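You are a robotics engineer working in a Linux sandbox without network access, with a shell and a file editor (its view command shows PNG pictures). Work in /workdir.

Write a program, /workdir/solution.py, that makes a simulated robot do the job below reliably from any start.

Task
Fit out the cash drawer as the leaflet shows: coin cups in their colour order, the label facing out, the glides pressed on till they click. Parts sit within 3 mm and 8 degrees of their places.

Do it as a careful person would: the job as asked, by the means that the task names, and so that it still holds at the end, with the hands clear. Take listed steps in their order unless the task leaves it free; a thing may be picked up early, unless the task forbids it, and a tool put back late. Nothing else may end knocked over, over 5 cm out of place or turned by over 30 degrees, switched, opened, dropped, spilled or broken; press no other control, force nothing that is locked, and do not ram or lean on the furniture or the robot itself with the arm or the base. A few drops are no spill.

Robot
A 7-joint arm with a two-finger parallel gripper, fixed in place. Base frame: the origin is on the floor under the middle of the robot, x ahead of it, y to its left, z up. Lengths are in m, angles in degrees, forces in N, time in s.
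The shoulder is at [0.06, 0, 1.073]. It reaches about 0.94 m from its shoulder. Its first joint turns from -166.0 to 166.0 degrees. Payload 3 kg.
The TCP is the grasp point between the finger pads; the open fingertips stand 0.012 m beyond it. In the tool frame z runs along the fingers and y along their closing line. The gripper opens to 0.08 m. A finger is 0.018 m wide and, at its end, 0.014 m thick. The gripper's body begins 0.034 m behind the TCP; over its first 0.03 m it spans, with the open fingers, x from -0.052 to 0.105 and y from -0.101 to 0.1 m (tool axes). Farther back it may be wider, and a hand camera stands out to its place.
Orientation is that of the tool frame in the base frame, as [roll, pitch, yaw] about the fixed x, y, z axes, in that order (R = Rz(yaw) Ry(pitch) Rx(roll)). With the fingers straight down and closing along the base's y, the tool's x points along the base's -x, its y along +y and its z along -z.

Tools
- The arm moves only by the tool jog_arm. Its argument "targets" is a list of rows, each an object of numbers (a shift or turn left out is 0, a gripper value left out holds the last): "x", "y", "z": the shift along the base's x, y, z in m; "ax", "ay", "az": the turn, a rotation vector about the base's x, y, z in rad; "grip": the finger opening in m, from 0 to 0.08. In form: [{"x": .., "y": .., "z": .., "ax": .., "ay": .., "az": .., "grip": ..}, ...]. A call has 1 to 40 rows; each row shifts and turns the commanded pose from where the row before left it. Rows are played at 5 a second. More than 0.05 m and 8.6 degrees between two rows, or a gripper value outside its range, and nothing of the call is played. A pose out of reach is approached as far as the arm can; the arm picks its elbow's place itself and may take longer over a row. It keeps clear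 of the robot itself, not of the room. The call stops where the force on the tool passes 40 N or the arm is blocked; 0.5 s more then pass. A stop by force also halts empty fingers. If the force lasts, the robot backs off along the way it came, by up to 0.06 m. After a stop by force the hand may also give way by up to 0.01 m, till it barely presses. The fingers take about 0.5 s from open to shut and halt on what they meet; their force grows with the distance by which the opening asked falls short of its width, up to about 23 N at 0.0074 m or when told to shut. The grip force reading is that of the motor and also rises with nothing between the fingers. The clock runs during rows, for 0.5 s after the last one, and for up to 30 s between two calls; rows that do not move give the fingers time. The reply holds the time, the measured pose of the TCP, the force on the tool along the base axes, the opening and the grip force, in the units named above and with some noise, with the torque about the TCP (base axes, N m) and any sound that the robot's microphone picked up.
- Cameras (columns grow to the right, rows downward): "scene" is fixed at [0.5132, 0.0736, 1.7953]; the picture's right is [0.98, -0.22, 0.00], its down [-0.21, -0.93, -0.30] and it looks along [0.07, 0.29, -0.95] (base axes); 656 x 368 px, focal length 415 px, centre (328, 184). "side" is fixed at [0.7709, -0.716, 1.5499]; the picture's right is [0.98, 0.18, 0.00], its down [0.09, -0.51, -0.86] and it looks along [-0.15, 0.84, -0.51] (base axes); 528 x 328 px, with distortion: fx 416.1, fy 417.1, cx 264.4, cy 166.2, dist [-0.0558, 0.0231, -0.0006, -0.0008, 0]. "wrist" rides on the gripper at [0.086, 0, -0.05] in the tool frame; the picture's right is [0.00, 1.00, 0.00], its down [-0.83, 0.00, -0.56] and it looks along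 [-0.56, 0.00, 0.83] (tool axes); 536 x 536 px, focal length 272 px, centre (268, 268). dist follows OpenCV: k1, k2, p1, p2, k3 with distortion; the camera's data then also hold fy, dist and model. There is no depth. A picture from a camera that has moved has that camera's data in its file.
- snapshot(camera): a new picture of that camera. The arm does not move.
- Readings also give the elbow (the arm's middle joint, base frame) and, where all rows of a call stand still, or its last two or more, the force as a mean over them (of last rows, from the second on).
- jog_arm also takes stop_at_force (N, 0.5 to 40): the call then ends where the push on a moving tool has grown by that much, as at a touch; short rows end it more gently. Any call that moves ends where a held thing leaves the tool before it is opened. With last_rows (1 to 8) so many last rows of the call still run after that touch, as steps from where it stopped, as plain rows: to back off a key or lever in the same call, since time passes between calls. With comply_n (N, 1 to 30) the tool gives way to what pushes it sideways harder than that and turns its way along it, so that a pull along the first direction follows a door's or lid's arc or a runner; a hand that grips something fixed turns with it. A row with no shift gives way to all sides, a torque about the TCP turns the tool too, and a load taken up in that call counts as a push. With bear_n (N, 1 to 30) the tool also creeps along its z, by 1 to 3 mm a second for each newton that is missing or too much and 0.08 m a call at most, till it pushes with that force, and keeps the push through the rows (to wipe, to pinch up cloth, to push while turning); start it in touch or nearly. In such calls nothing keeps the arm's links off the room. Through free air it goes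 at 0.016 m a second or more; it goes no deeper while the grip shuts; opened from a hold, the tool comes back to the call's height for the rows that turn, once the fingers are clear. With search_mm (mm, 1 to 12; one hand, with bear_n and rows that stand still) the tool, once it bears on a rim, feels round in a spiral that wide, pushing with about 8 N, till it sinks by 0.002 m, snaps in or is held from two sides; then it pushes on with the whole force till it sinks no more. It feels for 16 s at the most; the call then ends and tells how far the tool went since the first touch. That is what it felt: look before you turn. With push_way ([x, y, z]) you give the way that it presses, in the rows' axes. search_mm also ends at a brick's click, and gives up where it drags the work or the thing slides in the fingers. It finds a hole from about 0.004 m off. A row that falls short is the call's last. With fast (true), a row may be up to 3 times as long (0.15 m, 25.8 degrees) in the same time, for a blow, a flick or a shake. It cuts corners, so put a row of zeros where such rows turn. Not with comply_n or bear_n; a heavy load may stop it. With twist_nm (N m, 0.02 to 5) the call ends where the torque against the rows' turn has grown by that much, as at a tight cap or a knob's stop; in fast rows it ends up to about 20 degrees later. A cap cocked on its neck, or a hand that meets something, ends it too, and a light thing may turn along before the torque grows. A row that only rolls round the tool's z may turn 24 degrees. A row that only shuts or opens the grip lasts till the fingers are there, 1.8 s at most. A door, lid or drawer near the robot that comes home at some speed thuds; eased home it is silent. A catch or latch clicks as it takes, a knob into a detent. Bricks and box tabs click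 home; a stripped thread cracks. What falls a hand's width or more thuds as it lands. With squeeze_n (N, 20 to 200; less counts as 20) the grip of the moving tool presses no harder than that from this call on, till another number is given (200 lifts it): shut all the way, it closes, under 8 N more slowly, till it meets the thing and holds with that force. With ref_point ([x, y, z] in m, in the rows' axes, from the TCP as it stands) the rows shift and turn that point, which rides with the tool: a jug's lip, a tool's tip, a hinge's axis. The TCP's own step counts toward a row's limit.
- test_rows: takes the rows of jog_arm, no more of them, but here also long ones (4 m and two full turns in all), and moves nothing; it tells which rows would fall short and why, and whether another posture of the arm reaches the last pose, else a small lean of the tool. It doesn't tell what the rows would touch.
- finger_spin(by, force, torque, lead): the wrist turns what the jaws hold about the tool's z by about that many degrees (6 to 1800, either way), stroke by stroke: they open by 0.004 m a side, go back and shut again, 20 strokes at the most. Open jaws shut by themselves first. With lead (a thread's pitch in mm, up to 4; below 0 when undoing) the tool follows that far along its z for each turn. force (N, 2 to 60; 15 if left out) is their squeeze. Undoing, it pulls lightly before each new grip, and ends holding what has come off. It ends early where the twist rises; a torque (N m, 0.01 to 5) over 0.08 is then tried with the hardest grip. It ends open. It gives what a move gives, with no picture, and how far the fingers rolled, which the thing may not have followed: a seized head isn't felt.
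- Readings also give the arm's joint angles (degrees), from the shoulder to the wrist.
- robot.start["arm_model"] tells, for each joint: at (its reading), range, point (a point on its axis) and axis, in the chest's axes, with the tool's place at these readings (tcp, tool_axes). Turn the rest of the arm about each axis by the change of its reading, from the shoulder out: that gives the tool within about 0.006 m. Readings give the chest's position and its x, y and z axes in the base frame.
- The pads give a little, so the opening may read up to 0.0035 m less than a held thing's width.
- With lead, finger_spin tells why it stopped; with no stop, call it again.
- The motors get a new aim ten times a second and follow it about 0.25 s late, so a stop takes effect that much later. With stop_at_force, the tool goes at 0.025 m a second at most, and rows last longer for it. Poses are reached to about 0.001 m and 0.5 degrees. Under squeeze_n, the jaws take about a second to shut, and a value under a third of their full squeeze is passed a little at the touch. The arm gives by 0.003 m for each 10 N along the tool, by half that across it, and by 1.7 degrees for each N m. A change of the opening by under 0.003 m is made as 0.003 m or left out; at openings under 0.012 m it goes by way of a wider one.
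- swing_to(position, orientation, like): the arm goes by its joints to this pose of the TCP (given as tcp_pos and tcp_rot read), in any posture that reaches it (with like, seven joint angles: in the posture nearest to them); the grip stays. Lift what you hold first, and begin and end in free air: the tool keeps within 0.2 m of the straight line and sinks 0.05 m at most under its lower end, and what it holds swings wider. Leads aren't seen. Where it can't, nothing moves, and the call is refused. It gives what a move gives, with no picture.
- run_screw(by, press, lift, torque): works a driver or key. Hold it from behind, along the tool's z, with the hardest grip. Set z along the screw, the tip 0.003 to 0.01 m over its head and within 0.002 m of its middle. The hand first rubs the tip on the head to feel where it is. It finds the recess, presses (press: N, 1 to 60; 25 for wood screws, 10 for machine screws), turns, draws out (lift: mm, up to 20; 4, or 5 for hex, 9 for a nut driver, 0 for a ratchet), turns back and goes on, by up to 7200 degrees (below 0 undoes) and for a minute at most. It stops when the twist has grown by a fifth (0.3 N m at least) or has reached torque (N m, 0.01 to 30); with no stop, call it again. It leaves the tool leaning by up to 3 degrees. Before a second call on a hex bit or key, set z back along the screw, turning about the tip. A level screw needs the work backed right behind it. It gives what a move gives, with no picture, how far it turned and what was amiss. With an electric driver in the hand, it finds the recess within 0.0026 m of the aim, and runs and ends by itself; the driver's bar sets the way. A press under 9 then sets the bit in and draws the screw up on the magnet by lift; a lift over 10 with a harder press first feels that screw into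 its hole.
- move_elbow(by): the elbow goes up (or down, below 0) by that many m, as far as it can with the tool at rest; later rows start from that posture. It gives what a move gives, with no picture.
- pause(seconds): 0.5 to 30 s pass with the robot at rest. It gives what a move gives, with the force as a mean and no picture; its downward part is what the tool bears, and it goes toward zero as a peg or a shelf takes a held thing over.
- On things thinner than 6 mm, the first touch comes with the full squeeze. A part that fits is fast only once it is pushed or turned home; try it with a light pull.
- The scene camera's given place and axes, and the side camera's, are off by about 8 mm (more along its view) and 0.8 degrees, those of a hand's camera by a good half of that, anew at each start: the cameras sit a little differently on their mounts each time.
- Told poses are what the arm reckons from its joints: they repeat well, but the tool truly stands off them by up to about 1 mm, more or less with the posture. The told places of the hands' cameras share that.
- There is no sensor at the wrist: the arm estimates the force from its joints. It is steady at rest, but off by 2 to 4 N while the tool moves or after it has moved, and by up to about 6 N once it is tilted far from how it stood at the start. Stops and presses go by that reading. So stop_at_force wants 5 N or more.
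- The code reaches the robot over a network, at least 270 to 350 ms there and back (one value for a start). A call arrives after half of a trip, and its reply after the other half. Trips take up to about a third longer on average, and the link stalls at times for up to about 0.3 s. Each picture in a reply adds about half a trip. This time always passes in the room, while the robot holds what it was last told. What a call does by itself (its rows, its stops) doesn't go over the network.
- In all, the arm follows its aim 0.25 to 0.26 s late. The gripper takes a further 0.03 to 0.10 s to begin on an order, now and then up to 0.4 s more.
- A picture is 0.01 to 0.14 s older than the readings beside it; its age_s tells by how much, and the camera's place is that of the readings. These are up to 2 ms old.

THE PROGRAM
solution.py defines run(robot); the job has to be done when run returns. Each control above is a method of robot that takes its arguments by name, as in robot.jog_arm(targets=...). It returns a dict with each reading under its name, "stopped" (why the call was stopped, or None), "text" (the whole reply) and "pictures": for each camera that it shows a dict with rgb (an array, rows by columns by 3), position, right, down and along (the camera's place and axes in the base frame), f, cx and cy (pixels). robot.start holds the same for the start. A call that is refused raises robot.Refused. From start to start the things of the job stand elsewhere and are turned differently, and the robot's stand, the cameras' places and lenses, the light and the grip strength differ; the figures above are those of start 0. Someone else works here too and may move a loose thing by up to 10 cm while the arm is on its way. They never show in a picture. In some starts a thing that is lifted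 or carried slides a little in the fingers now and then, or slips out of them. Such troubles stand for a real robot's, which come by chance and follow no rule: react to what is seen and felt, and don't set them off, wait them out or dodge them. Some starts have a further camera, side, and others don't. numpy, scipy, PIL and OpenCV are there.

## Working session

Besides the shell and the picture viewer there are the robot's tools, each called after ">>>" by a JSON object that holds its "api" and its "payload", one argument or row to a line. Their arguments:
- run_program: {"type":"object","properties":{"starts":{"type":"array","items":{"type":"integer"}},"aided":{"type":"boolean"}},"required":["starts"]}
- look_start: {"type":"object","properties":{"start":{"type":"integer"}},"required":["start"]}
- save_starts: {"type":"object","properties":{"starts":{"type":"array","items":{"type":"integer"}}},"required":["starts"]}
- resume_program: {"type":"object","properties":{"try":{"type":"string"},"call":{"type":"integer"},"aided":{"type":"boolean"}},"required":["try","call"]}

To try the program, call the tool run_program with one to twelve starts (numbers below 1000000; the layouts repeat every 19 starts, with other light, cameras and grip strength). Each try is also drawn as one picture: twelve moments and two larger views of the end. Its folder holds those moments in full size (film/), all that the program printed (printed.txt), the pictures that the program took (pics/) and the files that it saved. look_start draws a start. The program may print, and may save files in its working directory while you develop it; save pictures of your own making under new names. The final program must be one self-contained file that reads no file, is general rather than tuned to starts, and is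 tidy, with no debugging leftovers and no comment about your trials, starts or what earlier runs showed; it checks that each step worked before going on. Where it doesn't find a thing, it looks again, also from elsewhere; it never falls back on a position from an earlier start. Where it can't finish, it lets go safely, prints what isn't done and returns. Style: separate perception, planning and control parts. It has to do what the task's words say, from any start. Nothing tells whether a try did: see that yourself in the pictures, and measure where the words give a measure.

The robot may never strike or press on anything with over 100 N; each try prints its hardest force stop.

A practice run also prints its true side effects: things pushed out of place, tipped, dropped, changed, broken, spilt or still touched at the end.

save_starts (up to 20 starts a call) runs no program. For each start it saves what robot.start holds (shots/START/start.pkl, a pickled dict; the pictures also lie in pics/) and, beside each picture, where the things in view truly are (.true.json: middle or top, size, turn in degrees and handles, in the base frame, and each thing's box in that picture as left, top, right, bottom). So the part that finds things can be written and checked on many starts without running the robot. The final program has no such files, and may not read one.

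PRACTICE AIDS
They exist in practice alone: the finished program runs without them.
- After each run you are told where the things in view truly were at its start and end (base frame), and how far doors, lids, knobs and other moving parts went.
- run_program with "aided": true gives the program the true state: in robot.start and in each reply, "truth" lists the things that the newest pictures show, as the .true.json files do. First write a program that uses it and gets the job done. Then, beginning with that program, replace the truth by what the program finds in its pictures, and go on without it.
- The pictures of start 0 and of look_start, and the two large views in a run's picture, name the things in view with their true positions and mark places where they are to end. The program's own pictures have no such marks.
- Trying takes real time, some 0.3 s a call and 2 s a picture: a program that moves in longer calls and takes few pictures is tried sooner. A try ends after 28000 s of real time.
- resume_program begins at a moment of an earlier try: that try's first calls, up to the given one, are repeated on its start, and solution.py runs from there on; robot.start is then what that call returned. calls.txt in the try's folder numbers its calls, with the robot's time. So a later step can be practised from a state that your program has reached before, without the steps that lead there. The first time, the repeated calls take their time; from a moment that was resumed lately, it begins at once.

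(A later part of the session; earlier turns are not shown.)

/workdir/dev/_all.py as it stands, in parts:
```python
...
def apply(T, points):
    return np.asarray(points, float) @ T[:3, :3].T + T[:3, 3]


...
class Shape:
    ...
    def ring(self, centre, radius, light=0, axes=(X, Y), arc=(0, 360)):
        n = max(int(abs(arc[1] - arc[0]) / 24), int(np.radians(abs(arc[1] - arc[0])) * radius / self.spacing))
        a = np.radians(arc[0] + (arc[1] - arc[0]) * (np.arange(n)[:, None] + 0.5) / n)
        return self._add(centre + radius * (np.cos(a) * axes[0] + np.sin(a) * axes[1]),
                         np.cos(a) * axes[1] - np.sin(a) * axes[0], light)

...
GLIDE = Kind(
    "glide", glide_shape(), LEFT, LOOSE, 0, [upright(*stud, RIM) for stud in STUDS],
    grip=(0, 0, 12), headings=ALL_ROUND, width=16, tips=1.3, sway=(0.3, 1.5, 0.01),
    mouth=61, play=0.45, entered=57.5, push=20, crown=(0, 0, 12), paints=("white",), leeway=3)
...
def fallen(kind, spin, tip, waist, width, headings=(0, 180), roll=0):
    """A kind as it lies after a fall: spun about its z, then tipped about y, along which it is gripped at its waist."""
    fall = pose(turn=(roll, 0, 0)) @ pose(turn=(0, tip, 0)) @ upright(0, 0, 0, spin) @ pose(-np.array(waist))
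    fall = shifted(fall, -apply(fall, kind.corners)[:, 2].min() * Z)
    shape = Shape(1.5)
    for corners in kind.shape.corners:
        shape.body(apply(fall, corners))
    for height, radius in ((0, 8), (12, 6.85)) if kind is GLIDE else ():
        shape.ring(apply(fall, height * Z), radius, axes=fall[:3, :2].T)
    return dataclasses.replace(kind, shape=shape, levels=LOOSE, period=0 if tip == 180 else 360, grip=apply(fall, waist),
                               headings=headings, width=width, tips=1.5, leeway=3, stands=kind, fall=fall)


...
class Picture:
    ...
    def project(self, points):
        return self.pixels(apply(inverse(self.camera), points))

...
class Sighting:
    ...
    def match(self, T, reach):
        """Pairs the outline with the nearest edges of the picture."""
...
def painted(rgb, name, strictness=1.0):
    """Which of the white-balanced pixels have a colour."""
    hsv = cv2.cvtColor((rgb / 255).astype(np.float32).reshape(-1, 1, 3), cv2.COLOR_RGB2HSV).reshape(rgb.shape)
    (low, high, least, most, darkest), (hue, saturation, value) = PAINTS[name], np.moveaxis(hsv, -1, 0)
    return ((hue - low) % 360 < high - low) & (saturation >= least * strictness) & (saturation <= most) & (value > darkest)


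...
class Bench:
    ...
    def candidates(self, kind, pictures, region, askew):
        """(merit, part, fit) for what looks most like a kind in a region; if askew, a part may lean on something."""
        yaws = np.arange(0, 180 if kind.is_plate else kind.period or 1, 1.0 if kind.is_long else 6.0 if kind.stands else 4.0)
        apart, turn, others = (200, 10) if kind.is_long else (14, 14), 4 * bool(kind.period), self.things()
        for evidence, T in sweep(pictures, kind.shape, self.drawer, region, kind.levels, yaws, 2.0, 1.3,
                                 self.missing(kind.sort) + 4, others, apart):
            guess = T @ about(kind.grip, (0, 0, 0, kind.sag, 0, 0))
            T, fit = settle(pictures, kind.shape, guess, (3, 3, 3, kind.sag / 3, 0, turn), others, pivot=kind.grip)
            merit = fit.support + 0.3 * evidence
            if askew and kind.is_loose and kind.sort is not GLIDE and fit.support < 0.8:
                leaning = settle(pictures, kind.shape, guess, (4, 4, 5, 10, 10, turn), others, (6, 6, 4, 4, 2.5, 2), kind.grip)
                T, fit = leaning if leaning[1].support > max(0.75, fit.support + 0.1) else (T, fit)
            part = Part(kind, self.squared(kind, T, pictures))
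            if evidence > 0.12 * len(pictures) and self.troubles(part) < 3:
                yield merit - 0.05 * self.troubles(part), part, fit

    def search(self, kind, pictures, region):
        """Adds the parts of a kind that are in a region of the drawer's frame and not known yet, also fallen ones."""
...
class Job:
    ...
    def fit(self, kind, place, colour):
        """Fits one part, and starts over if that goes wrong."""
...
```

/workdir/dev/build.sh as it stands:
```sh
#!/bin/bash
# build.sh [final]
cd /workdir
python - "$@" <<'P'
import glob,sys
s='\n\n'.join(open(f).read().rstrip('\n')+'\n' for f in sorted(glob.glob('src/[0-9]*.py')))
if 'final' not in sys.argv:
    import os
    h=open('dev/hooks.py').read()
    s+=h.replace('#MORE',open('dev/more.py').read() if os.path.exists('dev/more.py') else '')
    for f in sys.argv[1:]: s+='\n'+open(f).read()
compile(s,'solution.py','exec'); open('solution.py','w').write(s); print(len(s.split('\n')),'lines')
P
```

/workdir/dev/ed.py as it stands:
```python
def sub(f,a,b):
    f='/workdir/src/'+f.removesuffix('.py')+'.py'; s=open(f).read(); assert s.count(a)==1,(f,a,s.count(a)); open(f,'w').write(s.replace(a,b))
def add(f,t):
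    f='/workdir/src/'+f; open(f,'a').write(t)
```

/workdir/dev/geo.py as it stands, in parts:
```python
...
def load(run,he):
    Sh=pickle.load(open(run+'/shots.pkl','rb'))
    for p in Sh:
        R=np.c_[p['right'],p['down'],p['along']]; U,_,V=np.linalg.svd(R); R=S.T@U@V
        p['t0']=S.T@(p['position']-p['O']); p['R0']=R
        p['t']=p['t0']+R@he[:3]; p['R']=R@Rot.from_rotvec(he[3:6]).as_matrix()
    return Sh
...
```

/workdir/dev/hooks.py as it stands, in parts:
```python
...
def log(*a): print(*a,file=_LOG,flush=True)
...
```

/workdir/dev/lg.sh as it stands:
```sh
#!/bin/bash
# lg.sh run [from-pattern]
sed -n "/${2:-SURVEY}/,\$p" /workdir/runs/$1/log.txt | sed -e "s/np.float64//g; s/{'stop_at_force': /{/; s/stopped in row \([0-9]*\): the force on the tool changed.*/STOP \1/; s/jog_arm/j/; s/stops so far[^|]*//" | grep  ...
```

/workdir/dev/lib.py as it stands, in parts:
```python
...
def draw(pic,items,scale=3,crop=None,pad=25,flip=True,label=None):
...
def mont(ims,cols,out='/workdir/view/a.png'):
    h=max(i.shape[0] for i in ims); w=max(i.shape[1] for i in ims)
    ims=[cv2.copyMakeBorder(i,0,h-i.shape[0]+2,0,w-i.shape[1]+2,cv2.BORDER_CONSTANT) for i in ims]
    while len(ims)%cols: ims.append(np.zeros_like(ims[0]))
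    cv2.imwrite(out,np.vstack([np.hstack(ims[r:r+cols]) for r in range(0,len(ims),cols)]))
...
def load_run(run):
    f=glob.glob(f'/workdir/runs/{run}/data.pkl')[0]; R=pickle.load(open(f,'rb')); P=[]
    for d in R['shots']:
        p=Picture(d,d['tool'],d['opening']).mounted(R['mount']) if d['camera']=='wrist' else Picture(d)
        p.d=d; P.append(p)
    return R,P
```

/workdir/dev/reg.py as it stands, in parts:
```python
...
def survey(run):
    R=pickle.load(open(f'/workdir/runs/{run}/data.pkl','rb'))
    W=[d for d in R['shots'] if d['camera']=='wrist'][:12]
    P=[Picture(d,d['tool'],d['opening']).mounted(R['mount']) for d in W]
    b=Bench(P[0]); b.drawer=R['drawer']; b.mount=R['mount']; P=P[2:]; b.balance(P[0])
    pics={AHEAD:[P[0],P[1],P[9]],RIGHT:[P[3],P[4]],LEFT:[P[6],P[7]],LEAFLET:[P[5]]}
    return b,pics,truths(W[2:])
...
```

View /workdir/view/a.png

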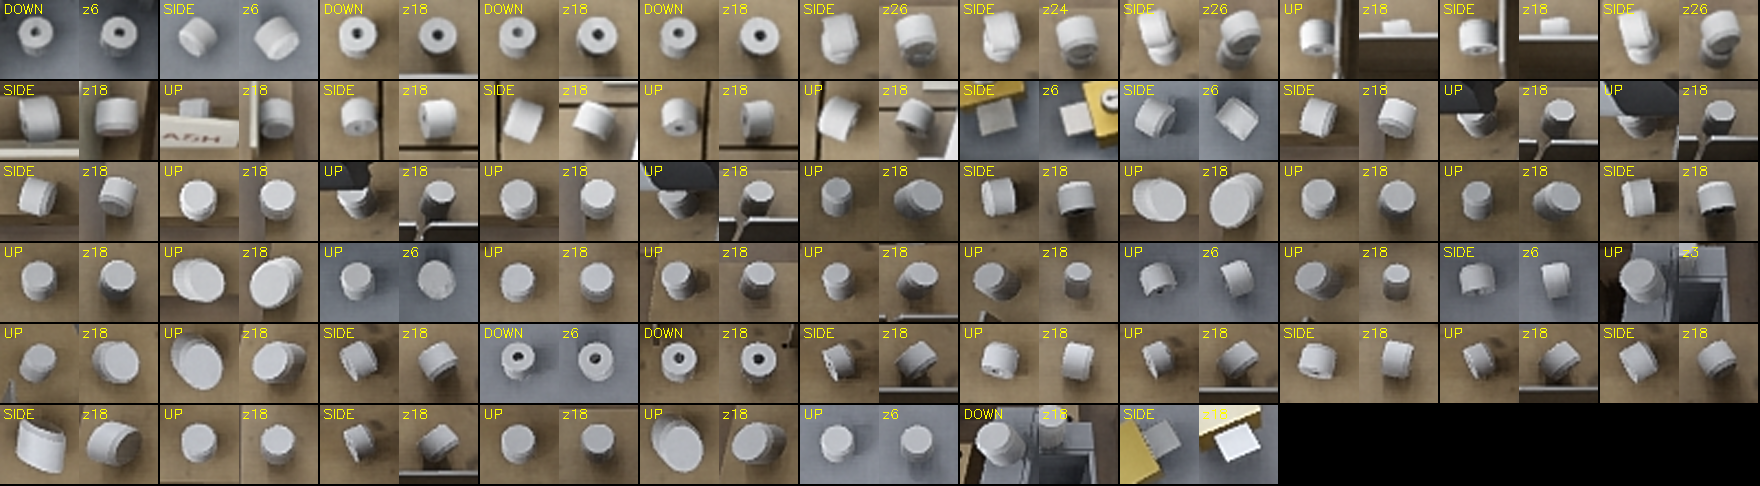

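```bash
cd /workdir/dev; python - <<'E'
from ed import *
sub('25_kinds','''    for height, radius in ((0, 8), (12, 6.85)) if kind is GLIDE else ():
        shape.ring(apply(fall, height * Z), radius, axes=fall[:3, :2].T)
''','')
sub('50_bench',"merit = fit.support + 0.3 * evidence","merit = fit.support + 0.3 * evidence - 0.02 * bool(kind.stands)")
E
(timeout 570 python g5.py /tmp/a.pkl 023_start4 023_start6 & timeout 570 python g5.py /tmp/b.pkl 023_start5 022_start1 & wait); python -c "
from lib import *
mont(pickle.load(open('/tmp/a.pkl','rb'))+pickle.load(open('/tmp/b.pkl','rb')),11)"; cd ..; dev/build.sh; cat dev/hooks.py
```

```text
1837 lines


# ---- dev hooks
import pickle as _pk, time as _time
_LOG=open('log.txt','w'); _SH=[]; _ST={}
np.set_printoptions(suppress=True,linewidth=200,precision=2)
def log(*a): print(*a,file=_LOG,flush=True)
class _Robot:
    def __init__(s,r): s.r=r; s.start=r.start; s.Refused=r.Refused; s.n=0; s.clock=0; s.truth=None
    def __getattr__(s,name):
        def call(**k):
            out=getattr(s.r,name)(**k); s.n+=1; s.clock=out.get('clock',s.clock)
            if name=='snapshot':
                s.truth=out.get('truth'); j=_ST.get('job'); arm=_ST.get('arm')
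                d=dict(out['pictures'][k['camera']]); d.update(camera=k['camera'],call=s.n,truth=s.truth,tool=arm.tool,opening=arm.opening,joints=arm.joints)
                if j: d.update(mount=j.bench.mount,drawer=j.bench.drawer,parts=[(p.kind.name,p.pose.copy(),p.fitted) for p in j.bench.parts])
                _SH.append(d); log(f'[{s.n}] pic {len(_SH)-1} t={s.clock} q={arm.joints}')
            elif name!='pause' or 'sound' in out['text']:
                extra=[l for l in out['text'].split('\n') if not any(l.startswith(w) for w in ('clock','tcp_','force','wrist_t','opening','finger_f','joint','elbow','chest','mean force','truth'))]
                j=_ST.get('job'); at=''
                if j and j.bench.drawer is not None and 'tcp_pos' in out: at=apply(inverse(j.bench.drawer),1000*np.array(out['tcp_pos']))
                log(f'[{s.n}] {name}',len(k.get('targets',())),{a:b for a,b in k.items() if a!='targets'} or '',at,'F',out.get('force'),'op',out.get('opening'),' | '.join(extra)[:300])
            return out
        return call
def _wrap(owner,name,after):
    f=owner[name] if isinstance(owner,dict) else getattr(owner,name)
    def g(*a,**k):
        try: r=f(*a,**k)
        except Setback as e:
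            log('  SETBACK in',name,e); raise
        after(r,*a,**k); return r
    if isinstance(owner,dict): owner[name]=g
    else: setattr(owner,name,g)
def _six(T): return np.r_[T[:3,3],turn_of(T)]
_G=globals()
_wrap(Arm,'__init__',lambda r,s,*a:_ST.update(arm=s))
_wrap(Job,'__init__',lambda r,s,*a:_ST.update(job=s))
_wrap(_G,'calibrate',lambda r,s,g:log('  calib',len(s),_six(r[0]),r[1][:3,3],round(yaw_of(r[1]),3)))
_wrap(_G,'catch_drawer',lambda r,p,g,room:log('  catch',r and (_six(inverse(g)@r[0]),round(r[1].support,2),r[1].count)))
_wrap(_G,'spot_drawer',lambda r,*a:log('  spot',[(T[:3,3].round(),round(yaw_of(T))) for T in r[:3]]))
#MORE
_run=run
def run(robot):
    t=_time.process_time(); R=_ST['robot']=_Robot(robot)
    try: _run(R)
    except Exception:
        import traceback; log(traceback.format_exc()); print(traceback.format_exc()[-600:])
    finally:
        j=_ST.get('job'); _pk.dump(dict(shots=_SH,start={k:v for k,v in robot.start.items() if k!='pictures'},mount=j and j.bench.mount,drawer=j and j.bench.drawer),open('data.pkl','wb')); log('cpu',_time.process_time()-t)
```

View /workdir/view/a.png

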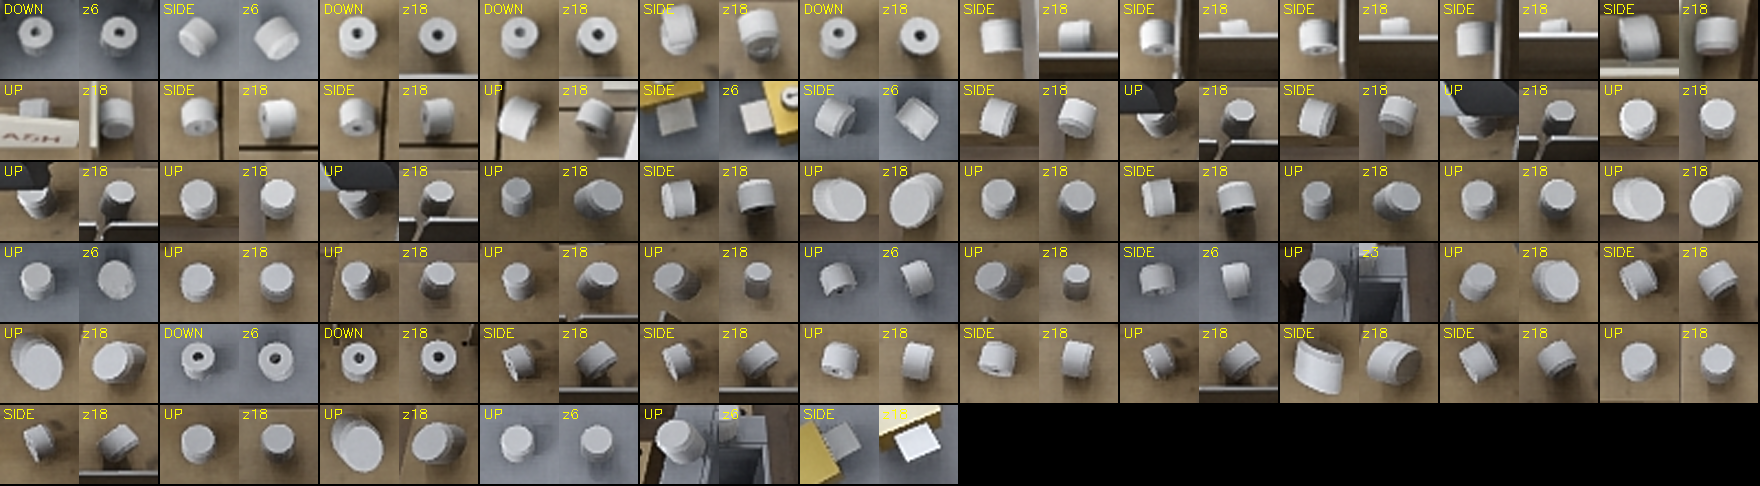

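>>> {"api": "run_program", "payload": {
  "starts": [14,16,17,18,26,32],
  "aided": true
}}

```text
start 14: the program ran to its end; ended at 1014 s after 472 calls; force stops 1, the hardest at 40 N; side effects: none; picture: runs/024_start14/film.png
truly, at the start (base frame, m): long divider middle [0.235, 0.549, 0.767], turned 45.0 degrees; cross divider middle [0.319, 0.463, 0.767], turned 45.0 degrees; cross divider middle [0.291, 0.491, 0.767], turned 45.0 degrees; cross divider middle [0.262, 0.52, 0.767], turned 45.0 degrees; yellow coin cup middle [0.648, 0.175, 0.775], turned -44.0 degrees; note weight middle [0.63, -0.007, 0.77], turned 46.0 degrees; red coin cup middle [0.545, 0.059, 0.775], turned -77.0 degrees; note weight middle [0.666, 0.04, 0.77], turned -141.0 degrees; green coin cup middle [0.704, 0.21, 0.775], turned -47.0 degrees; note weight middle [0.72, 0.088, 0.77], turned 55.0 degrees; blue coin cup middle [0.599, 0.12, 0.775], turned -48.0 degrees; note weight middle [0.796, 0.134, 0.77], turned 15.0 degrees; drawer lock middle [0.446, 0.135, 0.767], turned -45.0 degrees; drawer pull middle [0.366, 0.21, 0.759], turned -45.0 degrees; cash label middle [0.292, 0.292, 0.764], turned -45.0 degrees; drawer glide middle [0.203, 0.561, 0.764], turned -56.0 degrees
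truly, at the end (base frame, m): long divider middle [0.474, 0.319, 0.768], turned -45.0 degrees; cross divider middle [0.456, 0.403, 0.768], turned 45.0 degrees; cross divider middle [0.507, 0.352, 0.768], turned 45.0 degrees; cross divider middle [0.558, 0.301, 0.768], turned 45.0 degrees; yellow coin cup middle [0.379, 0.377, 0.769], turned -45.0 degrees; note weight middle [0.467, 0.466, 0.764], turned -45.0 degrees; red coin cup middle [0.43, 0.326, 0.769], turned -45.0 degrees; note weight middle [0.519, 0.415, 0.764], turned -45.0 degrees; green coin cup middle [0.481, 0.275, 0.769], turned -45.0 degrees; note weight middle [0.569, 0.364, 0.764], turned -45.0 degrees; blue coin cup middle [0.532, 0.223, 0.769], turned -45.0 degrees; note weight middle [0.62, 0.313, 0.764], turned -46.0 degrees; drawer lock middle [0.491, 0.208, 0.785], turned -45.0 degrees; drawer pull middle [0.407, 0.252, 0.772], turned -45.0 degrees; cash label middle [0.355, 0.33, 0.778], turned -45.0 degrees; drawer glide middle [0.344, 0.408, 0.799], turned -75.0 degrees
The drawer is fitted out.

start 16: the program ran to its end; ended at 1238 s after 345 calls; force stops 0; side effects: none; picture: runs/024_start16/film.png
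truly, at the start (base frame, m): long divider middle [0.271, 0.585, 0.767], turned 45.0 degrees; cross divider middle [0.354, 0.499, 0.767], turned 45.0 degrees; cross divider middle [0.326, 0.527, 0.767], turned 45.0 degrees; cross divider middle [0.298, 0.555, 0.767], turned 45.0 degrees; yellow coin cup middle [0.703, 0.202, 0.775], turned -42.0 degrees; note weight middle [0.655, 0.032, 0.77], turned 114.0 degrees; red coin cup middle [0.606, 0.096, 0.775], turned -36.0 degrees; note weight middle [0.727, 0.101, 0.77], turned 46.0 degrees; green coin cup middle [0.748, 0.256, 0.775], turned -45.0 degrees; note weight middle [0.77, 0.141, 0.77], turned 45.0 degrees; blue coin cup middle [0.648, 0.162, 0.775], turned -51.0 degrees; note weight middle [0.801, 0.181, 0.77], turned 47.0 degrees; drawer lock middle [0.481, 0.17, 0.767], turned -45.0 degrees; drawer pull middle [0.401, 0.245, 0.759], turned -45.0 degrees; cash label middle [0.327, 0.327, 0.764], turned -45.0 degrees; drawer glide middle [0.243, 0.408, 0.764], turned 94.0 degrees
truly, at the end (base frame, m): long divider middle [0.51, 0.354, 0.768], turned -45.0 degrees; cross divider middle [0.492, 0.438, 0.768], turned 45.0 degrees; cross divider middle [0.544, 0.388, 0.768], turned 45.0 degrees; cross divider middle [0.595, 0.337, 0.768], turned 45.0 degrees; yellow coin cup middle [0.703, 0.202, 0.775], turned -42.0 degrees; note weight middle [0.504, 0.5, 0.764], turned -44.0 degrees; red coin cup middle [0.606, 0.096, 0.775], turned -36.0 degrees; note weight middle [0.554, 0.449, 0.764], turned -45.0 degrees; green coin cup middle [0.748, 0.256, 0.775], turned -45.0 degrees; note weight middle [0.775, 0.159, 0.77], turned 25.0 degrees; blue coin cup middle [0.648, 0.162, 0.775], turned -51.0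 degrees; note weight middle [0.801, 0.181, 0.77], turned 47.0 degrees; drawer lock middle [0.481, 0.17, 0.767], turned -45.0 degrees; drawer pull middle [0.401, 0.245, 0.759], turned -45.0 degrees; cash label middle [0.327, 0.327, 0.764], turned -45.0 degrees; drawer glide middle [0.243, 0.408, 0.764], turned 94.0 degrees
Stopped: no note weight was found.
t.")
                                            ~~~~~~~~~~^^
  File "solution.py", line 1737, in undone
    return ", ".join(f"{count} {kind.name}{'s' * (count > 1)}" for kind, count in counts.items() if count)
           ~~~~~~~~~^^^^^^^^^^^^^^^^^^^^^^^^^^^^^^^^^^^^^^^^^^^^^^^^^^^^^^^^^^^^^^^^^^^^^^^^^^^^^^^^^^^^^^
  File "solution.py", line 1737, in <genexpr>
    return ", ".join(f"{count} {kind.name}{'s' * (count > 1)}" for kind, count in counts.items() if count)
                                           ~~~~^~~~~~~~~~~~~
TypeError: can't multiply sequence by non-int of type 'numpy.bool'

start 17: the program ran to its end; ended at 1023 s after 493 calls; force stops 0; side effects: none; picture: runs/024_start17/film.png
truly, at the start (base frame, m): long divider middle [0.271, 0.585, 0.767], turned 45.0 degrees; cross divider middle [0.354, 0.499, 0.767], turned 45.0 degrees; cross divider middle [0.326, 0.527, 0.767], turned 45.0 degrees; cross divider middle [0.298, 0.555, 0.767], turned 45.0 degrees; yellow coin cup middle [0.696, 0.216, 0.775], turned -43.0 degrees; note weight middle [0.678, 0.051, 0.77], turned 44.0 degrees; red coin cup middle [0.59, 0.105, 0.775], turned -43.0 degrees; note weight middle [0.715, 0.082, 0.77], turned 45.0 degrees; green coin cup middle [0.748, 0.256, 0.775], turned -45.0 degrees; note weight middle [0.77, 0.121, 0.77], turned -171.0 degrees; blue coin cup middle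 [0.65, 0.166, 0.775], turned -30.0 degrees; note weight middle [0.815, 0.193, 0.77], turned 42.0 degrees; drawer lock middle [0.481, 0.17, 0.767], turned -45.0 degrees; drawer pull middle [0.401, 0.245, 0.759], turned -45.0 degrees; cash label middle [0.327, 0.327, 0.764], turned -45.0 degrees; drawer glide middle [0.264, 0.639, 0.764], turned 84.0 degrees
truly, at the end (base frame, m): long divider middle [0.51, 0.354, 0.768], turned -45.0 degrees; cross divider middle [0.492, 0.438, 0.768], turned 45.0 degrees; cross divider middle [0.543, 0.387, 0.768], turned 45.0 degrees; cross divider middle [0.594, 0.336, 0.768], turned 45.0 degrees; yellow coin cup middle [0.414, 0.412, 0.769], turned -45.0 degrees; note weight middle [0.503, 0.5, 0.764], turned -46.0 degrees; red coin cup middle [0.466, 0.361, 0.769], turned -45.0 degrees; note weight middle [0.554, 0.45, 0.764], turned -45.0 degrees; green coin cup middle [0.517, 0.311, 0.769], turned -45.0 degrees; note weight middle [0.605, 0.399, 0.764], turned -46.0 degrees; blue coin cup middle [0.567, 0.259, 0.769], turned -45.0 degrees; note weight middle [0.655, 0.348, 0.764], turned -46.0 degrees; drawer lock middle [0.526, 0.244, 0.785], turned -45.0 degrees; drawer pull middle [0.443, 0.286, 0.772], turned -45.0 degrees; cash label middle [0.391, 0.366, 0.778], turned -45.0 degrees; drawer glide middle [0.379, 0.443, 0.799], turned 65.0 degrees
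The drawer is fitted out.

start 18: the program ran to its end; ended at 1112 s after 313 calls; force stops 0; side effects: none; picture: runs/024_start18/film.png
truly, at the start (base frame, m): long divider middle [0.306, 0.549, 0.767], turned 45.0 degrees; cross divider middle [0.39, 0.463, 0.767], turned 45.0 degrees; cross divider middle [0.361, 0.491, 0.767], turned 45.0 degrees; cross divider middle [0.333, 0.52, 0.767], turned 45.0 degrees; yellow coin cup middle [0.729, 0.176, 0.775], turned -40.0 degrees; note weight middle [0.691, -0.004, 0.77], turned 43.0 degrees; red coin cup middle [0.629, 0.074, 0.775], turned -39.0 degrees; note weight middle [0.752, 0.059, 0.77], turned 38.0 degrees; green coin cup middle [0.777, 0.219, 0.775], turned -41.0 degrees; note weight middle [0.791, 0.101, 0.77], turned 41.0 degrees; blue coin cup middle [0.685, 0.126, 0.775], turned -50.0 degrees; note weight middle [0.837, 0.139, 0.77], turned 28.0 degrees; drawer lock middle [0.516, 0.135, 0.767], turned -45.0 degrees; drawer pull middle [0.437, 0.21, 0.759], turned -45.0 degrees; cash label middle [0.363, 0.292, 0.764], turned -45.0 degrees; drawer glide middle [0.195, 0.5, 0.764], turned -69.0 degrees
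truly, at the end (base frame, m): long divider middle [0.546, 0.319, 0.768], turned -45.0 degrees; cross divider middle [0.528, 0.403, 0.768], turned 45.0 degrees; cross divider middle [0.579, 0.353, 0.768], turned 45.0 degrees; cross divider middle [0.63, 0.302, 0.768], turned 45.0 degrees; yellow coin cup middle [0.707, 0.196, 0.775], turned -37.0 degrees; note weight middle [0.538, 0.465, 0.764], turned -45.0 degrees; red coin cup middle [0.629, 0.074, 0.775], turned -39.0 degrees; note weight middle [0.589, 0.414, 0.764], turned -45.0 degrees; green coin cup middle [0.777, 0.219, 0.775], turned -41.0 degrees; note weight middle [0.813, 0.145, 0.763], turned -122.0 degrees; blue coin cup middle [0.685, 0.126, 0.775], turned -50.0 degrees; note weight middle [0.64, 0.364, 0.764], turned -45.0 degrees; drawer lock middle [0.516, 0.135, 0.767], turned -45.0 degrees; drawer pull middle [0.437, 0.21, 0.759], turned -45.0 degrees; cash label middle [0.363, 0.292, 0.764], turned -45.0 degrees; drawer glide middle [0.195, 0.5, 0.764], turned -69.0 degrees
Stopped: no note weight was found.
t.")
                                            ~~~~~~~~~~^^
  File "solution.py", line 1737, in undone
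    return ", ".join(f"{count} {kind.name}{'s' * (count > 1)}" for kind, count in counts.items() if count)
           ~~~~~~~~~^^^^^^^^^^^^^^^^^^^^^^^^^^^^^^^^^^^^^^^^^^^^^^^^^^^^^^^^^^^^^^^^^^^^^^^^^^^^^^^^^^^^^^
  File "solution.py", line 1737, in <genexpr>
    return ", ".join(f"{count} {kind.name}{'s' * (count > 1)}" for kind, count in counts.items() if count)
                                           ~~~~^~~~~~~~~~~~~
TypeError: can't multiply sequence by non-int of type 'numpy.bool'

start 26: the program ran to its end; ended at 976 s after 470 calls; force stops 0; side effects: none; picture: runs/024_start26/film.png
truly, at the start (base frame, m): long divider middle [0.235, 0.549, 0.767], turned 45.0 degrees; cross divider middle [0.319, 0.463, 0.767], turned 45.0 degrees; cross divider middle [0.291, 0.491, 0.767], turned 45.0 degrees; cross divider middle [0.262, 0.52, 0.767], turned 45.0 degrees; yellow coin cup middle [0.645, 0.182, 0.775], turned 55.0 degrees; note weight middle [0.626, -0.003, 0.77], turned 43.0 degrees; red coin cup middle [0.568, 0.072, 0.775], turned -42.0 degrees; note weight middle [0.67, 0.041, 0.77], turned -140.0 degrees; green coin cup middle [0.713, 0.221, 0.775], turned -45.0 degrees; note weight middle [0.708, 0.122, 0.77], turned 56.0 degrees; blue coin cup middle [0.61, 0.117, 0.775], turned -45.0 degrees; note weight middle [0.783, 0.15, 0.77], turned 45.0 degrees; drawer lock middle [0.446, 0.135, 0.767], turned -45.0 degrees; drawer pull middle [0.366, 0.21, 0.759], turned -45.0 degrees; cash label middle [0.292, 0.292, 0.764], turned -45.0 degrees; drawer glide middle [0.166, 0.527, 0.764], turned 26.0 degrees
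truly, at the end (base frame, m): long divider middle [0.475, 0.319, 0.768], turned -45.0 degrees; cross divider middle [0.457, 0.403, 0.768], turned 45.0 degrees; cross divider middle [0.508, 0.352, 0.768], turned 45.0 degrees; cross divider middle [0.559, 0.301, 0.768], turned 45.0 degrees; yellow coin cup middle [0.38, 0.377, 0.769], turned 135.0 degrees; note weight middle [0.468, 0.465, 0.764], turned -45.0 degrees; red coin cup middle [0.43, 0.326, 0.769], turned -45.0 degrees; note weight middle [0.519, 0.414, 0.764], turned -45.0 degrees; green coin cup middle [0.481, 0.275, 0.769], turned -45.0 degrees; note weight middle [0.57, 0.364, 0.764], turned -45.0 degrees; blue coin cup middle [0.532, 0.224, 0.769], turned -45.0 degrees; note weight middle [0.621, 0.312, 0.764], turned -45.0 degrees; drawer lock middle [0.491, 0.208, 0.785], turned -45.0 degrees; drawer pull middle [0.408, 0.251, 0.772], turned -45.0 degrees; cash label middle [0.355, 0.331, 0.778], turned -45.0 degrees; drawer glide middle [0.674, 0.299, 0.799], turned -14.0 degrees
The drawer is fitted out.

start 32: the program ran to its end; ended at 1003 s after 477 calls; force stops 0; side effects: none; picture: runs/024_start32/film.png
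truly, at the start (base frame, m): long divider middle [0.2, 0.655, 0.767], turned 45.0 degrees; cross divider middle [0.284, 0.569, 0.767], turned 45.0 degrees; cross divider middle [0.255, 0.598, 0.767], turned 45.0 degrees; cross divider middle [0.227, 0.626, 0.767], turned 45.0 degrees; yellow coin cup middle [0.616, 0.282, 0.775], turned -91.0 degrees; note weight middle [0.564, 0.118, 0.77], turned -9.0 degrees; red coin cup middle [0.518, 0.182, 0.775], turned 50.0 degrees; note weight middle [0.64, 0.149, 0.77], turned 40.0 degrees; green coin cup middle [0.677, 0.327, 0.775], turned -45.0 degrees; note weight middle [0.694, 0.222, 0.77], turned 38.0 degrees; blue coin cup middle [0.574, 0.223, 0.775], turned -45.0 degrees; note weight middle [0.757, 0.232, 0.77], turned -135.0 degrees; drawer lock middle [0.41, 0.241, 0.767], turned -45.0 degrees; drawer pull middle [0.331, 0.316, 0.759], turned -45.0 degrees; cash label middle [0.257, 0.398, 0.764], turned -45.0 degrees; drawer glide middle [0.16, 0.491, 0.764], turned 32.0 degrees
truly, at the end (base frame, m): long divider middle [0.439, 0.425, 0.768], turned 135.0 degrees; cross divider middle [0.422, 0.509, 0.768], turned 45.0 degrees; cross divider middle [0.473, 0.459, 0.768], turned 45.0 degrees; cross divider middle [0.524, 0.408, 0.768], turned 45.0 degrees; yellow coin cup middle [0.343, 0.483, 0.769], turned -45.0 degrees; note weight middle [0.432, 0.571, 0.764], turned -45.0 degrees; red coin cup middle [0.395, 0.432, 0.769], turned 135.0 degrees; note weight middle [0.483, 0.52, 0.764], turned -45.0 degrees; green coin cup middle [0.446, 0.38, 0.769], turned -45.0 degrees; note weight middle [0.534, 0.469, 0.764], turned -45.0 degrees; blue coin cup middle [0.496, 0.329, 0.769], turned -45.0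 degrees; note weight middle [0.584, 0.418, 0.764], turned -45.0 degrees; drawer lock middle [0.455, 0.314, 0.785], turned -45.0 degrees; drawer pull middle [0.372, 0.357, 0.772], turned -45.0 degrees; cash label middle [0.319, 0.436, 0.778], turned -45.0 degrees; drawer glide middle [0.419, 0.624, 0.799], turned 12.0 degrees
The drawer is fitted out.
```

```bash
cd /workdir; python dev/sm.py 024 | cut -c1-170; cat dev/c.sh
```

```text
024_start14 calls 472 t 990 snaps 4 presses 11 [-0.22,0.36] The drawer is fitted out.
      324:HARD  stopped in row 23: the force on the tool passed its limit at 40 N (th
024_start16 calls 345 t 1207 snaps 0 presses 4 [-0.14,0.12] ount in counts.items() if count)                                            ~~~~^~~~~~~~~~~~~ TypeError: can't
      187:SLIP note weight brass [302.83 -12.98 113.23] 
      187:travel the arm was stopped on its way
      187:lower the arm was stopped on its way
      199:sight the note weight is not where it was
      211:sight the note weight is not where it was
      223:sight the note weight is not where it was
      235:sight the note weight is not where it was
      247:sight the note weight is not where it was
      262:take the fingers met something over the note weight
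      288:righting the fallen note weight can't be gripped where it lies
      295:righting the fallen note weight can't be gripped where it lies
      CRASH
024_start17 calls 493 t 1001 snaps 4 presses 11 [-0.34,1.67] The drawer is fitted out.
      253:SLIP coin cup red 121.67] 
      253:travel the arm was stopped on its way
      253:lower the arm was stopped on its way
024_start18 calls 313 t 1081 snaps 0 presses 4 [0.08,0.35] ount in counts.items() if count)                                            ~~~~^~~~~~~~~~~~~ TypeError: can't 
      187:SLIP note weight brass -4.46 118.86] 
      187:travel the arm was stopped on its way
      187:lower the arm was stopped on its way
      195:righting the fallen note weight can't be gripped where it lies
      223:righting the fallen note weight can't be gripped where it lies
      237:righting the fallen note weight can't be gripped where it lies
      250:righting the fallen note weight can't be gripped where it lies
      263:righting the fallen note weight can't be gripped where it lies
      CRASH
024_start26 calls 470 t 952 snaps 4 presses 11 [0.41,0.82] The drawer is fitted out.
024_start32 calls 477 t 980 snaps 4 presses 11 [0.17,0.69] The drawer is fitted out.
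#!/bin/bash
# c.sh run from to
/workdir/dev/lg.sh $1 "${4:-SURVEY}" | awk -v a=$2 -v b=$3 '/^\[/{n=substr($1,2)+0} n>=a&&n<=b' | cut -c1-170 | head -80
```

```bash
cd /workdir; for r in 16 18; do awk '/^\[186\]/{f=1} f' runs/024_start$r/log.txt | grep -E "pic |REVIEW|refit|RIGHTING|SETBACK in (sight|take|right)|TAKEN|heard" | sed -E "s/\('(coin cup|lock|label|pull|glide)\*?', \[[^]]*\]\),? ?//g; s/np.float64//g; s/ q=.*//; s/note weight/W/g; s/\.0\b//g" | awk '/ pic /{printf "p%s ",$3; next} {print}' | cut -c1-170 | head -24; echo; done; grep -B6 -A3 "^\[324\]" runs/024_start14/log.txt | cut -c1-170
```

```text
  TAKEN W brass [302.33 -13.32  12.3   -0.    -0.    89.58] heading 180 lean 0 [ 0.06  0.    0.54  0.    0.2  -0.  ]
p29 p30   REVIEW [('W', [295, 14, 12]), ('W', [296, 36, 12])]
p31   refit W False [0. 0. 0. 0. 0. 0.] [((0.66), 100), ((0.68), 104), ((0.82), 32)] est-true [-0.19  0.27 -0.78] tilt 0
  SETBACK in sight the W is not where it was
p32 p33   REVIEW [('W', [296, 36, 12]), ('W', [295, 13, 12])]
p34   refit W False [0. 0. 0. 0. 0. 0.] [((0.74), 92), ((1), 13), ((0.74), 92)] est-true [-0.25  0.41 -0.78] tilt 0
  SETBACK in sight the W is not where it was
p35 p36   REVIEW [('W', [295, 14, 12]), ('W', [296, 36, 12])]
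p37   refit W False [0. 0. 0. 0. 0. 0.] [((0.72), 109), ((0.72), 109), ((0.82), 32)] est-true [-0.1   0.48 -0.78] tilt 0
  SETBACK in sight the W is not where it was
p38 p39   REVIEW [('W', [296, 36, 12]), ('W', [295, 14, 12])]
p40   refit W False [0. 0. 0. 0. 0. 0.] [((0.76), 93), ((0.76), 93), ((1), 21)] est-true [ 0.03  0.7  -0.78] tilt 0
  SETBACK in sight the W is not where it was
p41 p42   REVIEW [('W', [295, 14, 12]), ('W', [296, 36, 12])]
p43   refit W False [0. 0. 0. 0. 0. 0.] [((0.7), 107), ((0.71), 108), ((0.82), 33)] est-true [ 0.01  0.61 -0.78] tilt 0
  SETBACK in sight the W is not where it was
p44 p45   REVIEW [('W', [296, 36, 12])]
p46   refit W True [-0.25  0.1  -0.06  0.    0.    0.12] [((0.89), 136), ((0.89), 136), ((0.78), 118)] est-true [-0.24  0.49 -0.85] tilt 0
  SETBACK in take the fingers met something over the W
p47 p48   REVIEW []
p49 p50   REVIEW []
p51 p52   REVIEW []
p53 p54   REVIEW [('W*', [304, 31, 6])]
  SETBACK in righting the fallen W can't be gripped where it lies

  TAKEN W brass [295.43 -24.94  12.32   0.    -0.    86.44] heading 177 lean 0 [ 0.06  0.    0.54  0.   -0.1  -0.  ]
p29 p30   REVIEW [('W', [303, 42, 12]), ('W*', [284, 35, 12]), ]
  SETBACK in righting the fallen W can't be gripped where it lies
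p31 p32   REVIEW [('W', [302, 42, 12]), ('W*', [284, 35, 12])]
p33   refit W True [ 0.65 -0.42  0.34 -0.   -0.    0.35] [((0.91), 139), ((0.91), 139), ((0.44), 67)] est-true [ 0.47  0.85 -0.17] tilt 0
  TAKEN W brass [303.05  42.79  12.34  -0.    -0.    71.74] heading 161 lean 0 [-0.3   0.   -0.38  0.    0.1   0.  ]
p34 p35   refit W True [-0.13  0.52  0.21 -0.   -0.   -0.14] [((0.88), 134), ((0.88), 134), ((0.56), 85)] est-true [ 0.74  0.28 -0.3 ] tilt 0
  SETBACK in righting the fallen W can't be gripped where it lies
p36 p37   REVIEW []
p38 p39   REVIEW [('W*', [283, 35, 12])]
  SETBACK in righting the fallen W can't be gripped where it lies
p40 p41   REVIEW []
p42 p43   REVIEW [('W*', [270, 38, 12])]
  SETBACK in righting the fallen W can't be gripped where it lies
p44 p45   REVIEW []
p46 p47   REVIEW [('W*', [271, 38, 12])]
  SETBACK in righting the fallen W can't be gripped where it lies
p48 p49   REVIEW []
p50 p51   REVIEW []
p52 p53   REVIEW []
p54 p55   REVIEW []
p56 p57   REVIEW []
p58 p59   REVIEW []
p60 p61   REVIEW []

[318] jog_arm 3 {'stop_at_force': 8.0} [  89.5  -111.17  100.27] F [1.0, -2.0, -0.5] op 0.0034 
[319] jog_arm 3 {'stop_at_force': 8.0} [  90.49 -111.88   99.87] F [0.6, -2.3, 0.3] op 0.0034 
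[320] jog_arm 3 {'stop_at_force': 8.0} [  90.42 -111.24   99.37] F [0.0, -1.7, 0.0] op 0.0034 
[321] jog_arm 3 {'stop_at_force': 8.0} [  89.5  -111.03  100.07] F [1.8, -0.1, 0.2] op 0.0034 
[322] jog_arm 3 {'stop_at_force': 8.0} [  89.71 -110.82   99.67] F [1.3, 0.1, -1.1] op 0.0034 
[323] jog_arm 3 {'stop_at_force': 8.0} [  89.86 -111.1    99.87] F [0.3, -0.6, -0.8] op 0.0034 
[324] jog_arm 23 {'stop_at_force': 8.0} [  89.93 -111.31   67.97] F [-0.2, -0.7, -1.8] op 0.0034 stops so far: 1, the hardest at 40 N | stopped in row 23: the force on th
  INSERTED lock [ 0.27 -0.3   0.18 -0.07 -0.33  0.11]
[325] jog_arm 1  [  89.86 -111.24   67.97] F [-0.1, -0.7, -1.1] op 0.0155 stops so far: 1, the hardest at 40 N
[326] jog_arm 5  [  90.21 -111.17  107.87] F [-0.6, -1.9, 0.3] op 0.0155 stops so far: 1, the hardest at 40 N
```

```bash
cd /workdir/dev; python - <<'E'
from lib import *
ims=[]
for run,ids in (('024_start16',(29,30,46,53)),('024_start18',(29,30,38,39))):
    R,P=load_run(run)
    for i in ids:
        p=P[i]; c=p.project(apply(R['drawer'],[(295,25,25)]))[0].round().astype(int); h=150 if i==46 else 100; c=np.clip(c,h,535-h)
        ims.append(draw(p,[],scale=440,crop=(c[0]-h,c[1]-h,c[0]+h,c[1]+h),label=i))
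mont(ims,4)
E
```

```text
(no output)
```

View /workdir/view/a.png

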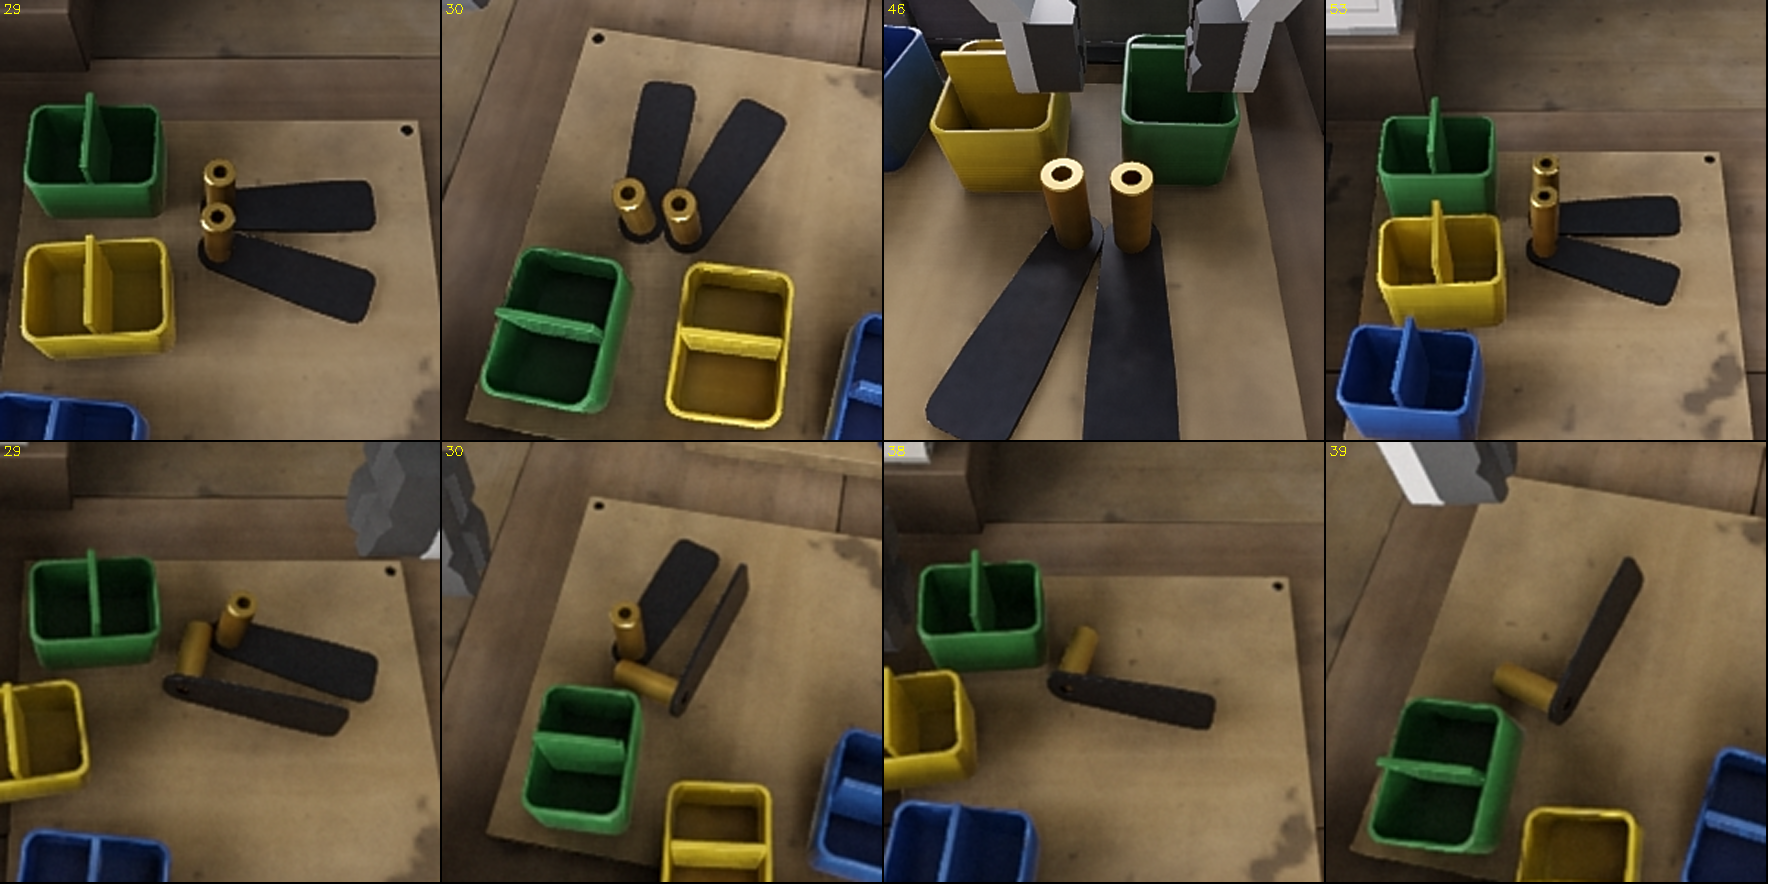

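```bash
cd /workdir; python - <<'E'
import re,glob
for d in sorted(glob.glob('runs/01[4-9]_*')+glob.glob('runs/02[0-9]_*')):
    k=None;n=0;L=open(d+'/log.txt').read().split('\n');out=[]
    for i,l in enumerate(L):
        m=re.match(r'\s+TAKEN (\w+)( \w+)?',l)
        if m:k=m.group(1)+(m.group(2) or '');n+=1;t0=i
        if 'left the tool' in l: out.append(f'#{n} SLIP {k} rows={l.split()[2]} '+re.search(r'stopped in row \d+',l).group(0)+' '+re.search(r'\[[-\d. ]+\] F',l).group(0)[:-2])
        m=re.search(r'in_hand \[(.*?)\]',l)
        if m and abs(float(m.group(1).split()[2]))>2: out.append(f'#{n} slide {k} {m.group(1).split()[2]}')
        m=re.search(r'INSERTED long divider \[(.*?)\]',l)
        if m and abs(float(m.group(1).split()[2]))>3: out.append(f'#{n} long {m.group(1).split()[2]}')
    print(d[5:],n,'; '.join(out)[:230])
E
```

```text
014_start10 19 
015_start0 19 #8 slide note weight -2.44
015_start20 14 #14 slide label None -4.75
015_start21 20 
015_start22 21 #10 slide coin cup 2.16; #18 SLIP glide None rows=32 stopped in row 23 [ 6.33 28.57 93.65]
015_start25 16 #16 slide label None -5.2
015_start4 21 #12 SLIP coin cup rows=5 stopped in row 5 [238.91  51.56  69.66]
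016_start11 1 
017_start1 19 
017_start11 21 #8 slide note weight -12.61; #8 slide note weight -2.68
017_start2 20 
017_start3 19 
017_start5 19 
017_start6 20 
018_start11 0 
019_start12 21 
019_start13 13 #13 slide lock None -2.6
019_start15 16 #5 SLIP note weight rows=29 stopped in row 1 [ 303.25 -169.74   68.51]; #16 SLIP lock None rows=9 stopped in row 6 [  99.23 -146.86  133.11]
019_start7 0 
019_start8 21 
019_start9 20 
020_start1 10 
020_start2 12 
020_start3 11 
021_start3 2 
022_start1 3 
023_start4 13 
023_start5 16 
023_start6 7 
024_start14 19 
024_start16 7 #7 SLIP note weight rows=19 stopped in row 3 [302.83 -12.98 113.23]
024_start17 20 #10 SLIP coin cup rows=19 stopped in row 7 [ 168.54 -143.81  121.67]
024_start18 8 #7 SLIP note weight rows=19 stopped in row 6 [246.38  -4.46 118.86]
024_start26 19 
024_start32 19 
```

```bash
cd /workdir; cp -r src dev/src_024; cd dev; cat > k1.py <<'E'
from reg import *
ims=[]
for run,i in (('020_start1',-6),('020_start2',-3),('020_start3',-5),('024_start18',38),('019_start15',-3),('023_start5',60)):
    b,_,_=survey(run); R,P=load_run(run); p=P[i]
    sm=cv2.GaussianBlur(p.rgb.astype(np.float32),(0,0),.7)/b.white
    hsv=cv2.cvtColor(sm/255,cv2.COLOR_RGB2HSV)
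    o=np.zeros_like(p.rgb); br=painted(sm,'brass'); o[br]=(0,90,130); o[br&(hsv[...,1]>.58)]=(0,200,255)
    o[(hsv[...,2]<.25)&(hsv[...,1]<.3)]=(160,0,0)
    g=sm.min(2); th=g/np.maximum(cv2.medianBlur(g.astype(np.uint8),41),1)
    o[cv2.morphologyEx(((th>1.15)&painted(sm,'white')).astype(np.uint8),cv2.MORPH_OPEN,np.ones((5,5)))>0]=255
    ims.append(cv2.resize(np.hstack([p.rgb[...,::-1],o])[::-1,::-1],None,fx=.8,fy=.8,interpolation=cv2.INTER_AREA))
mont(ims,2)
E
python k1.py
```

```text
(no output)
```

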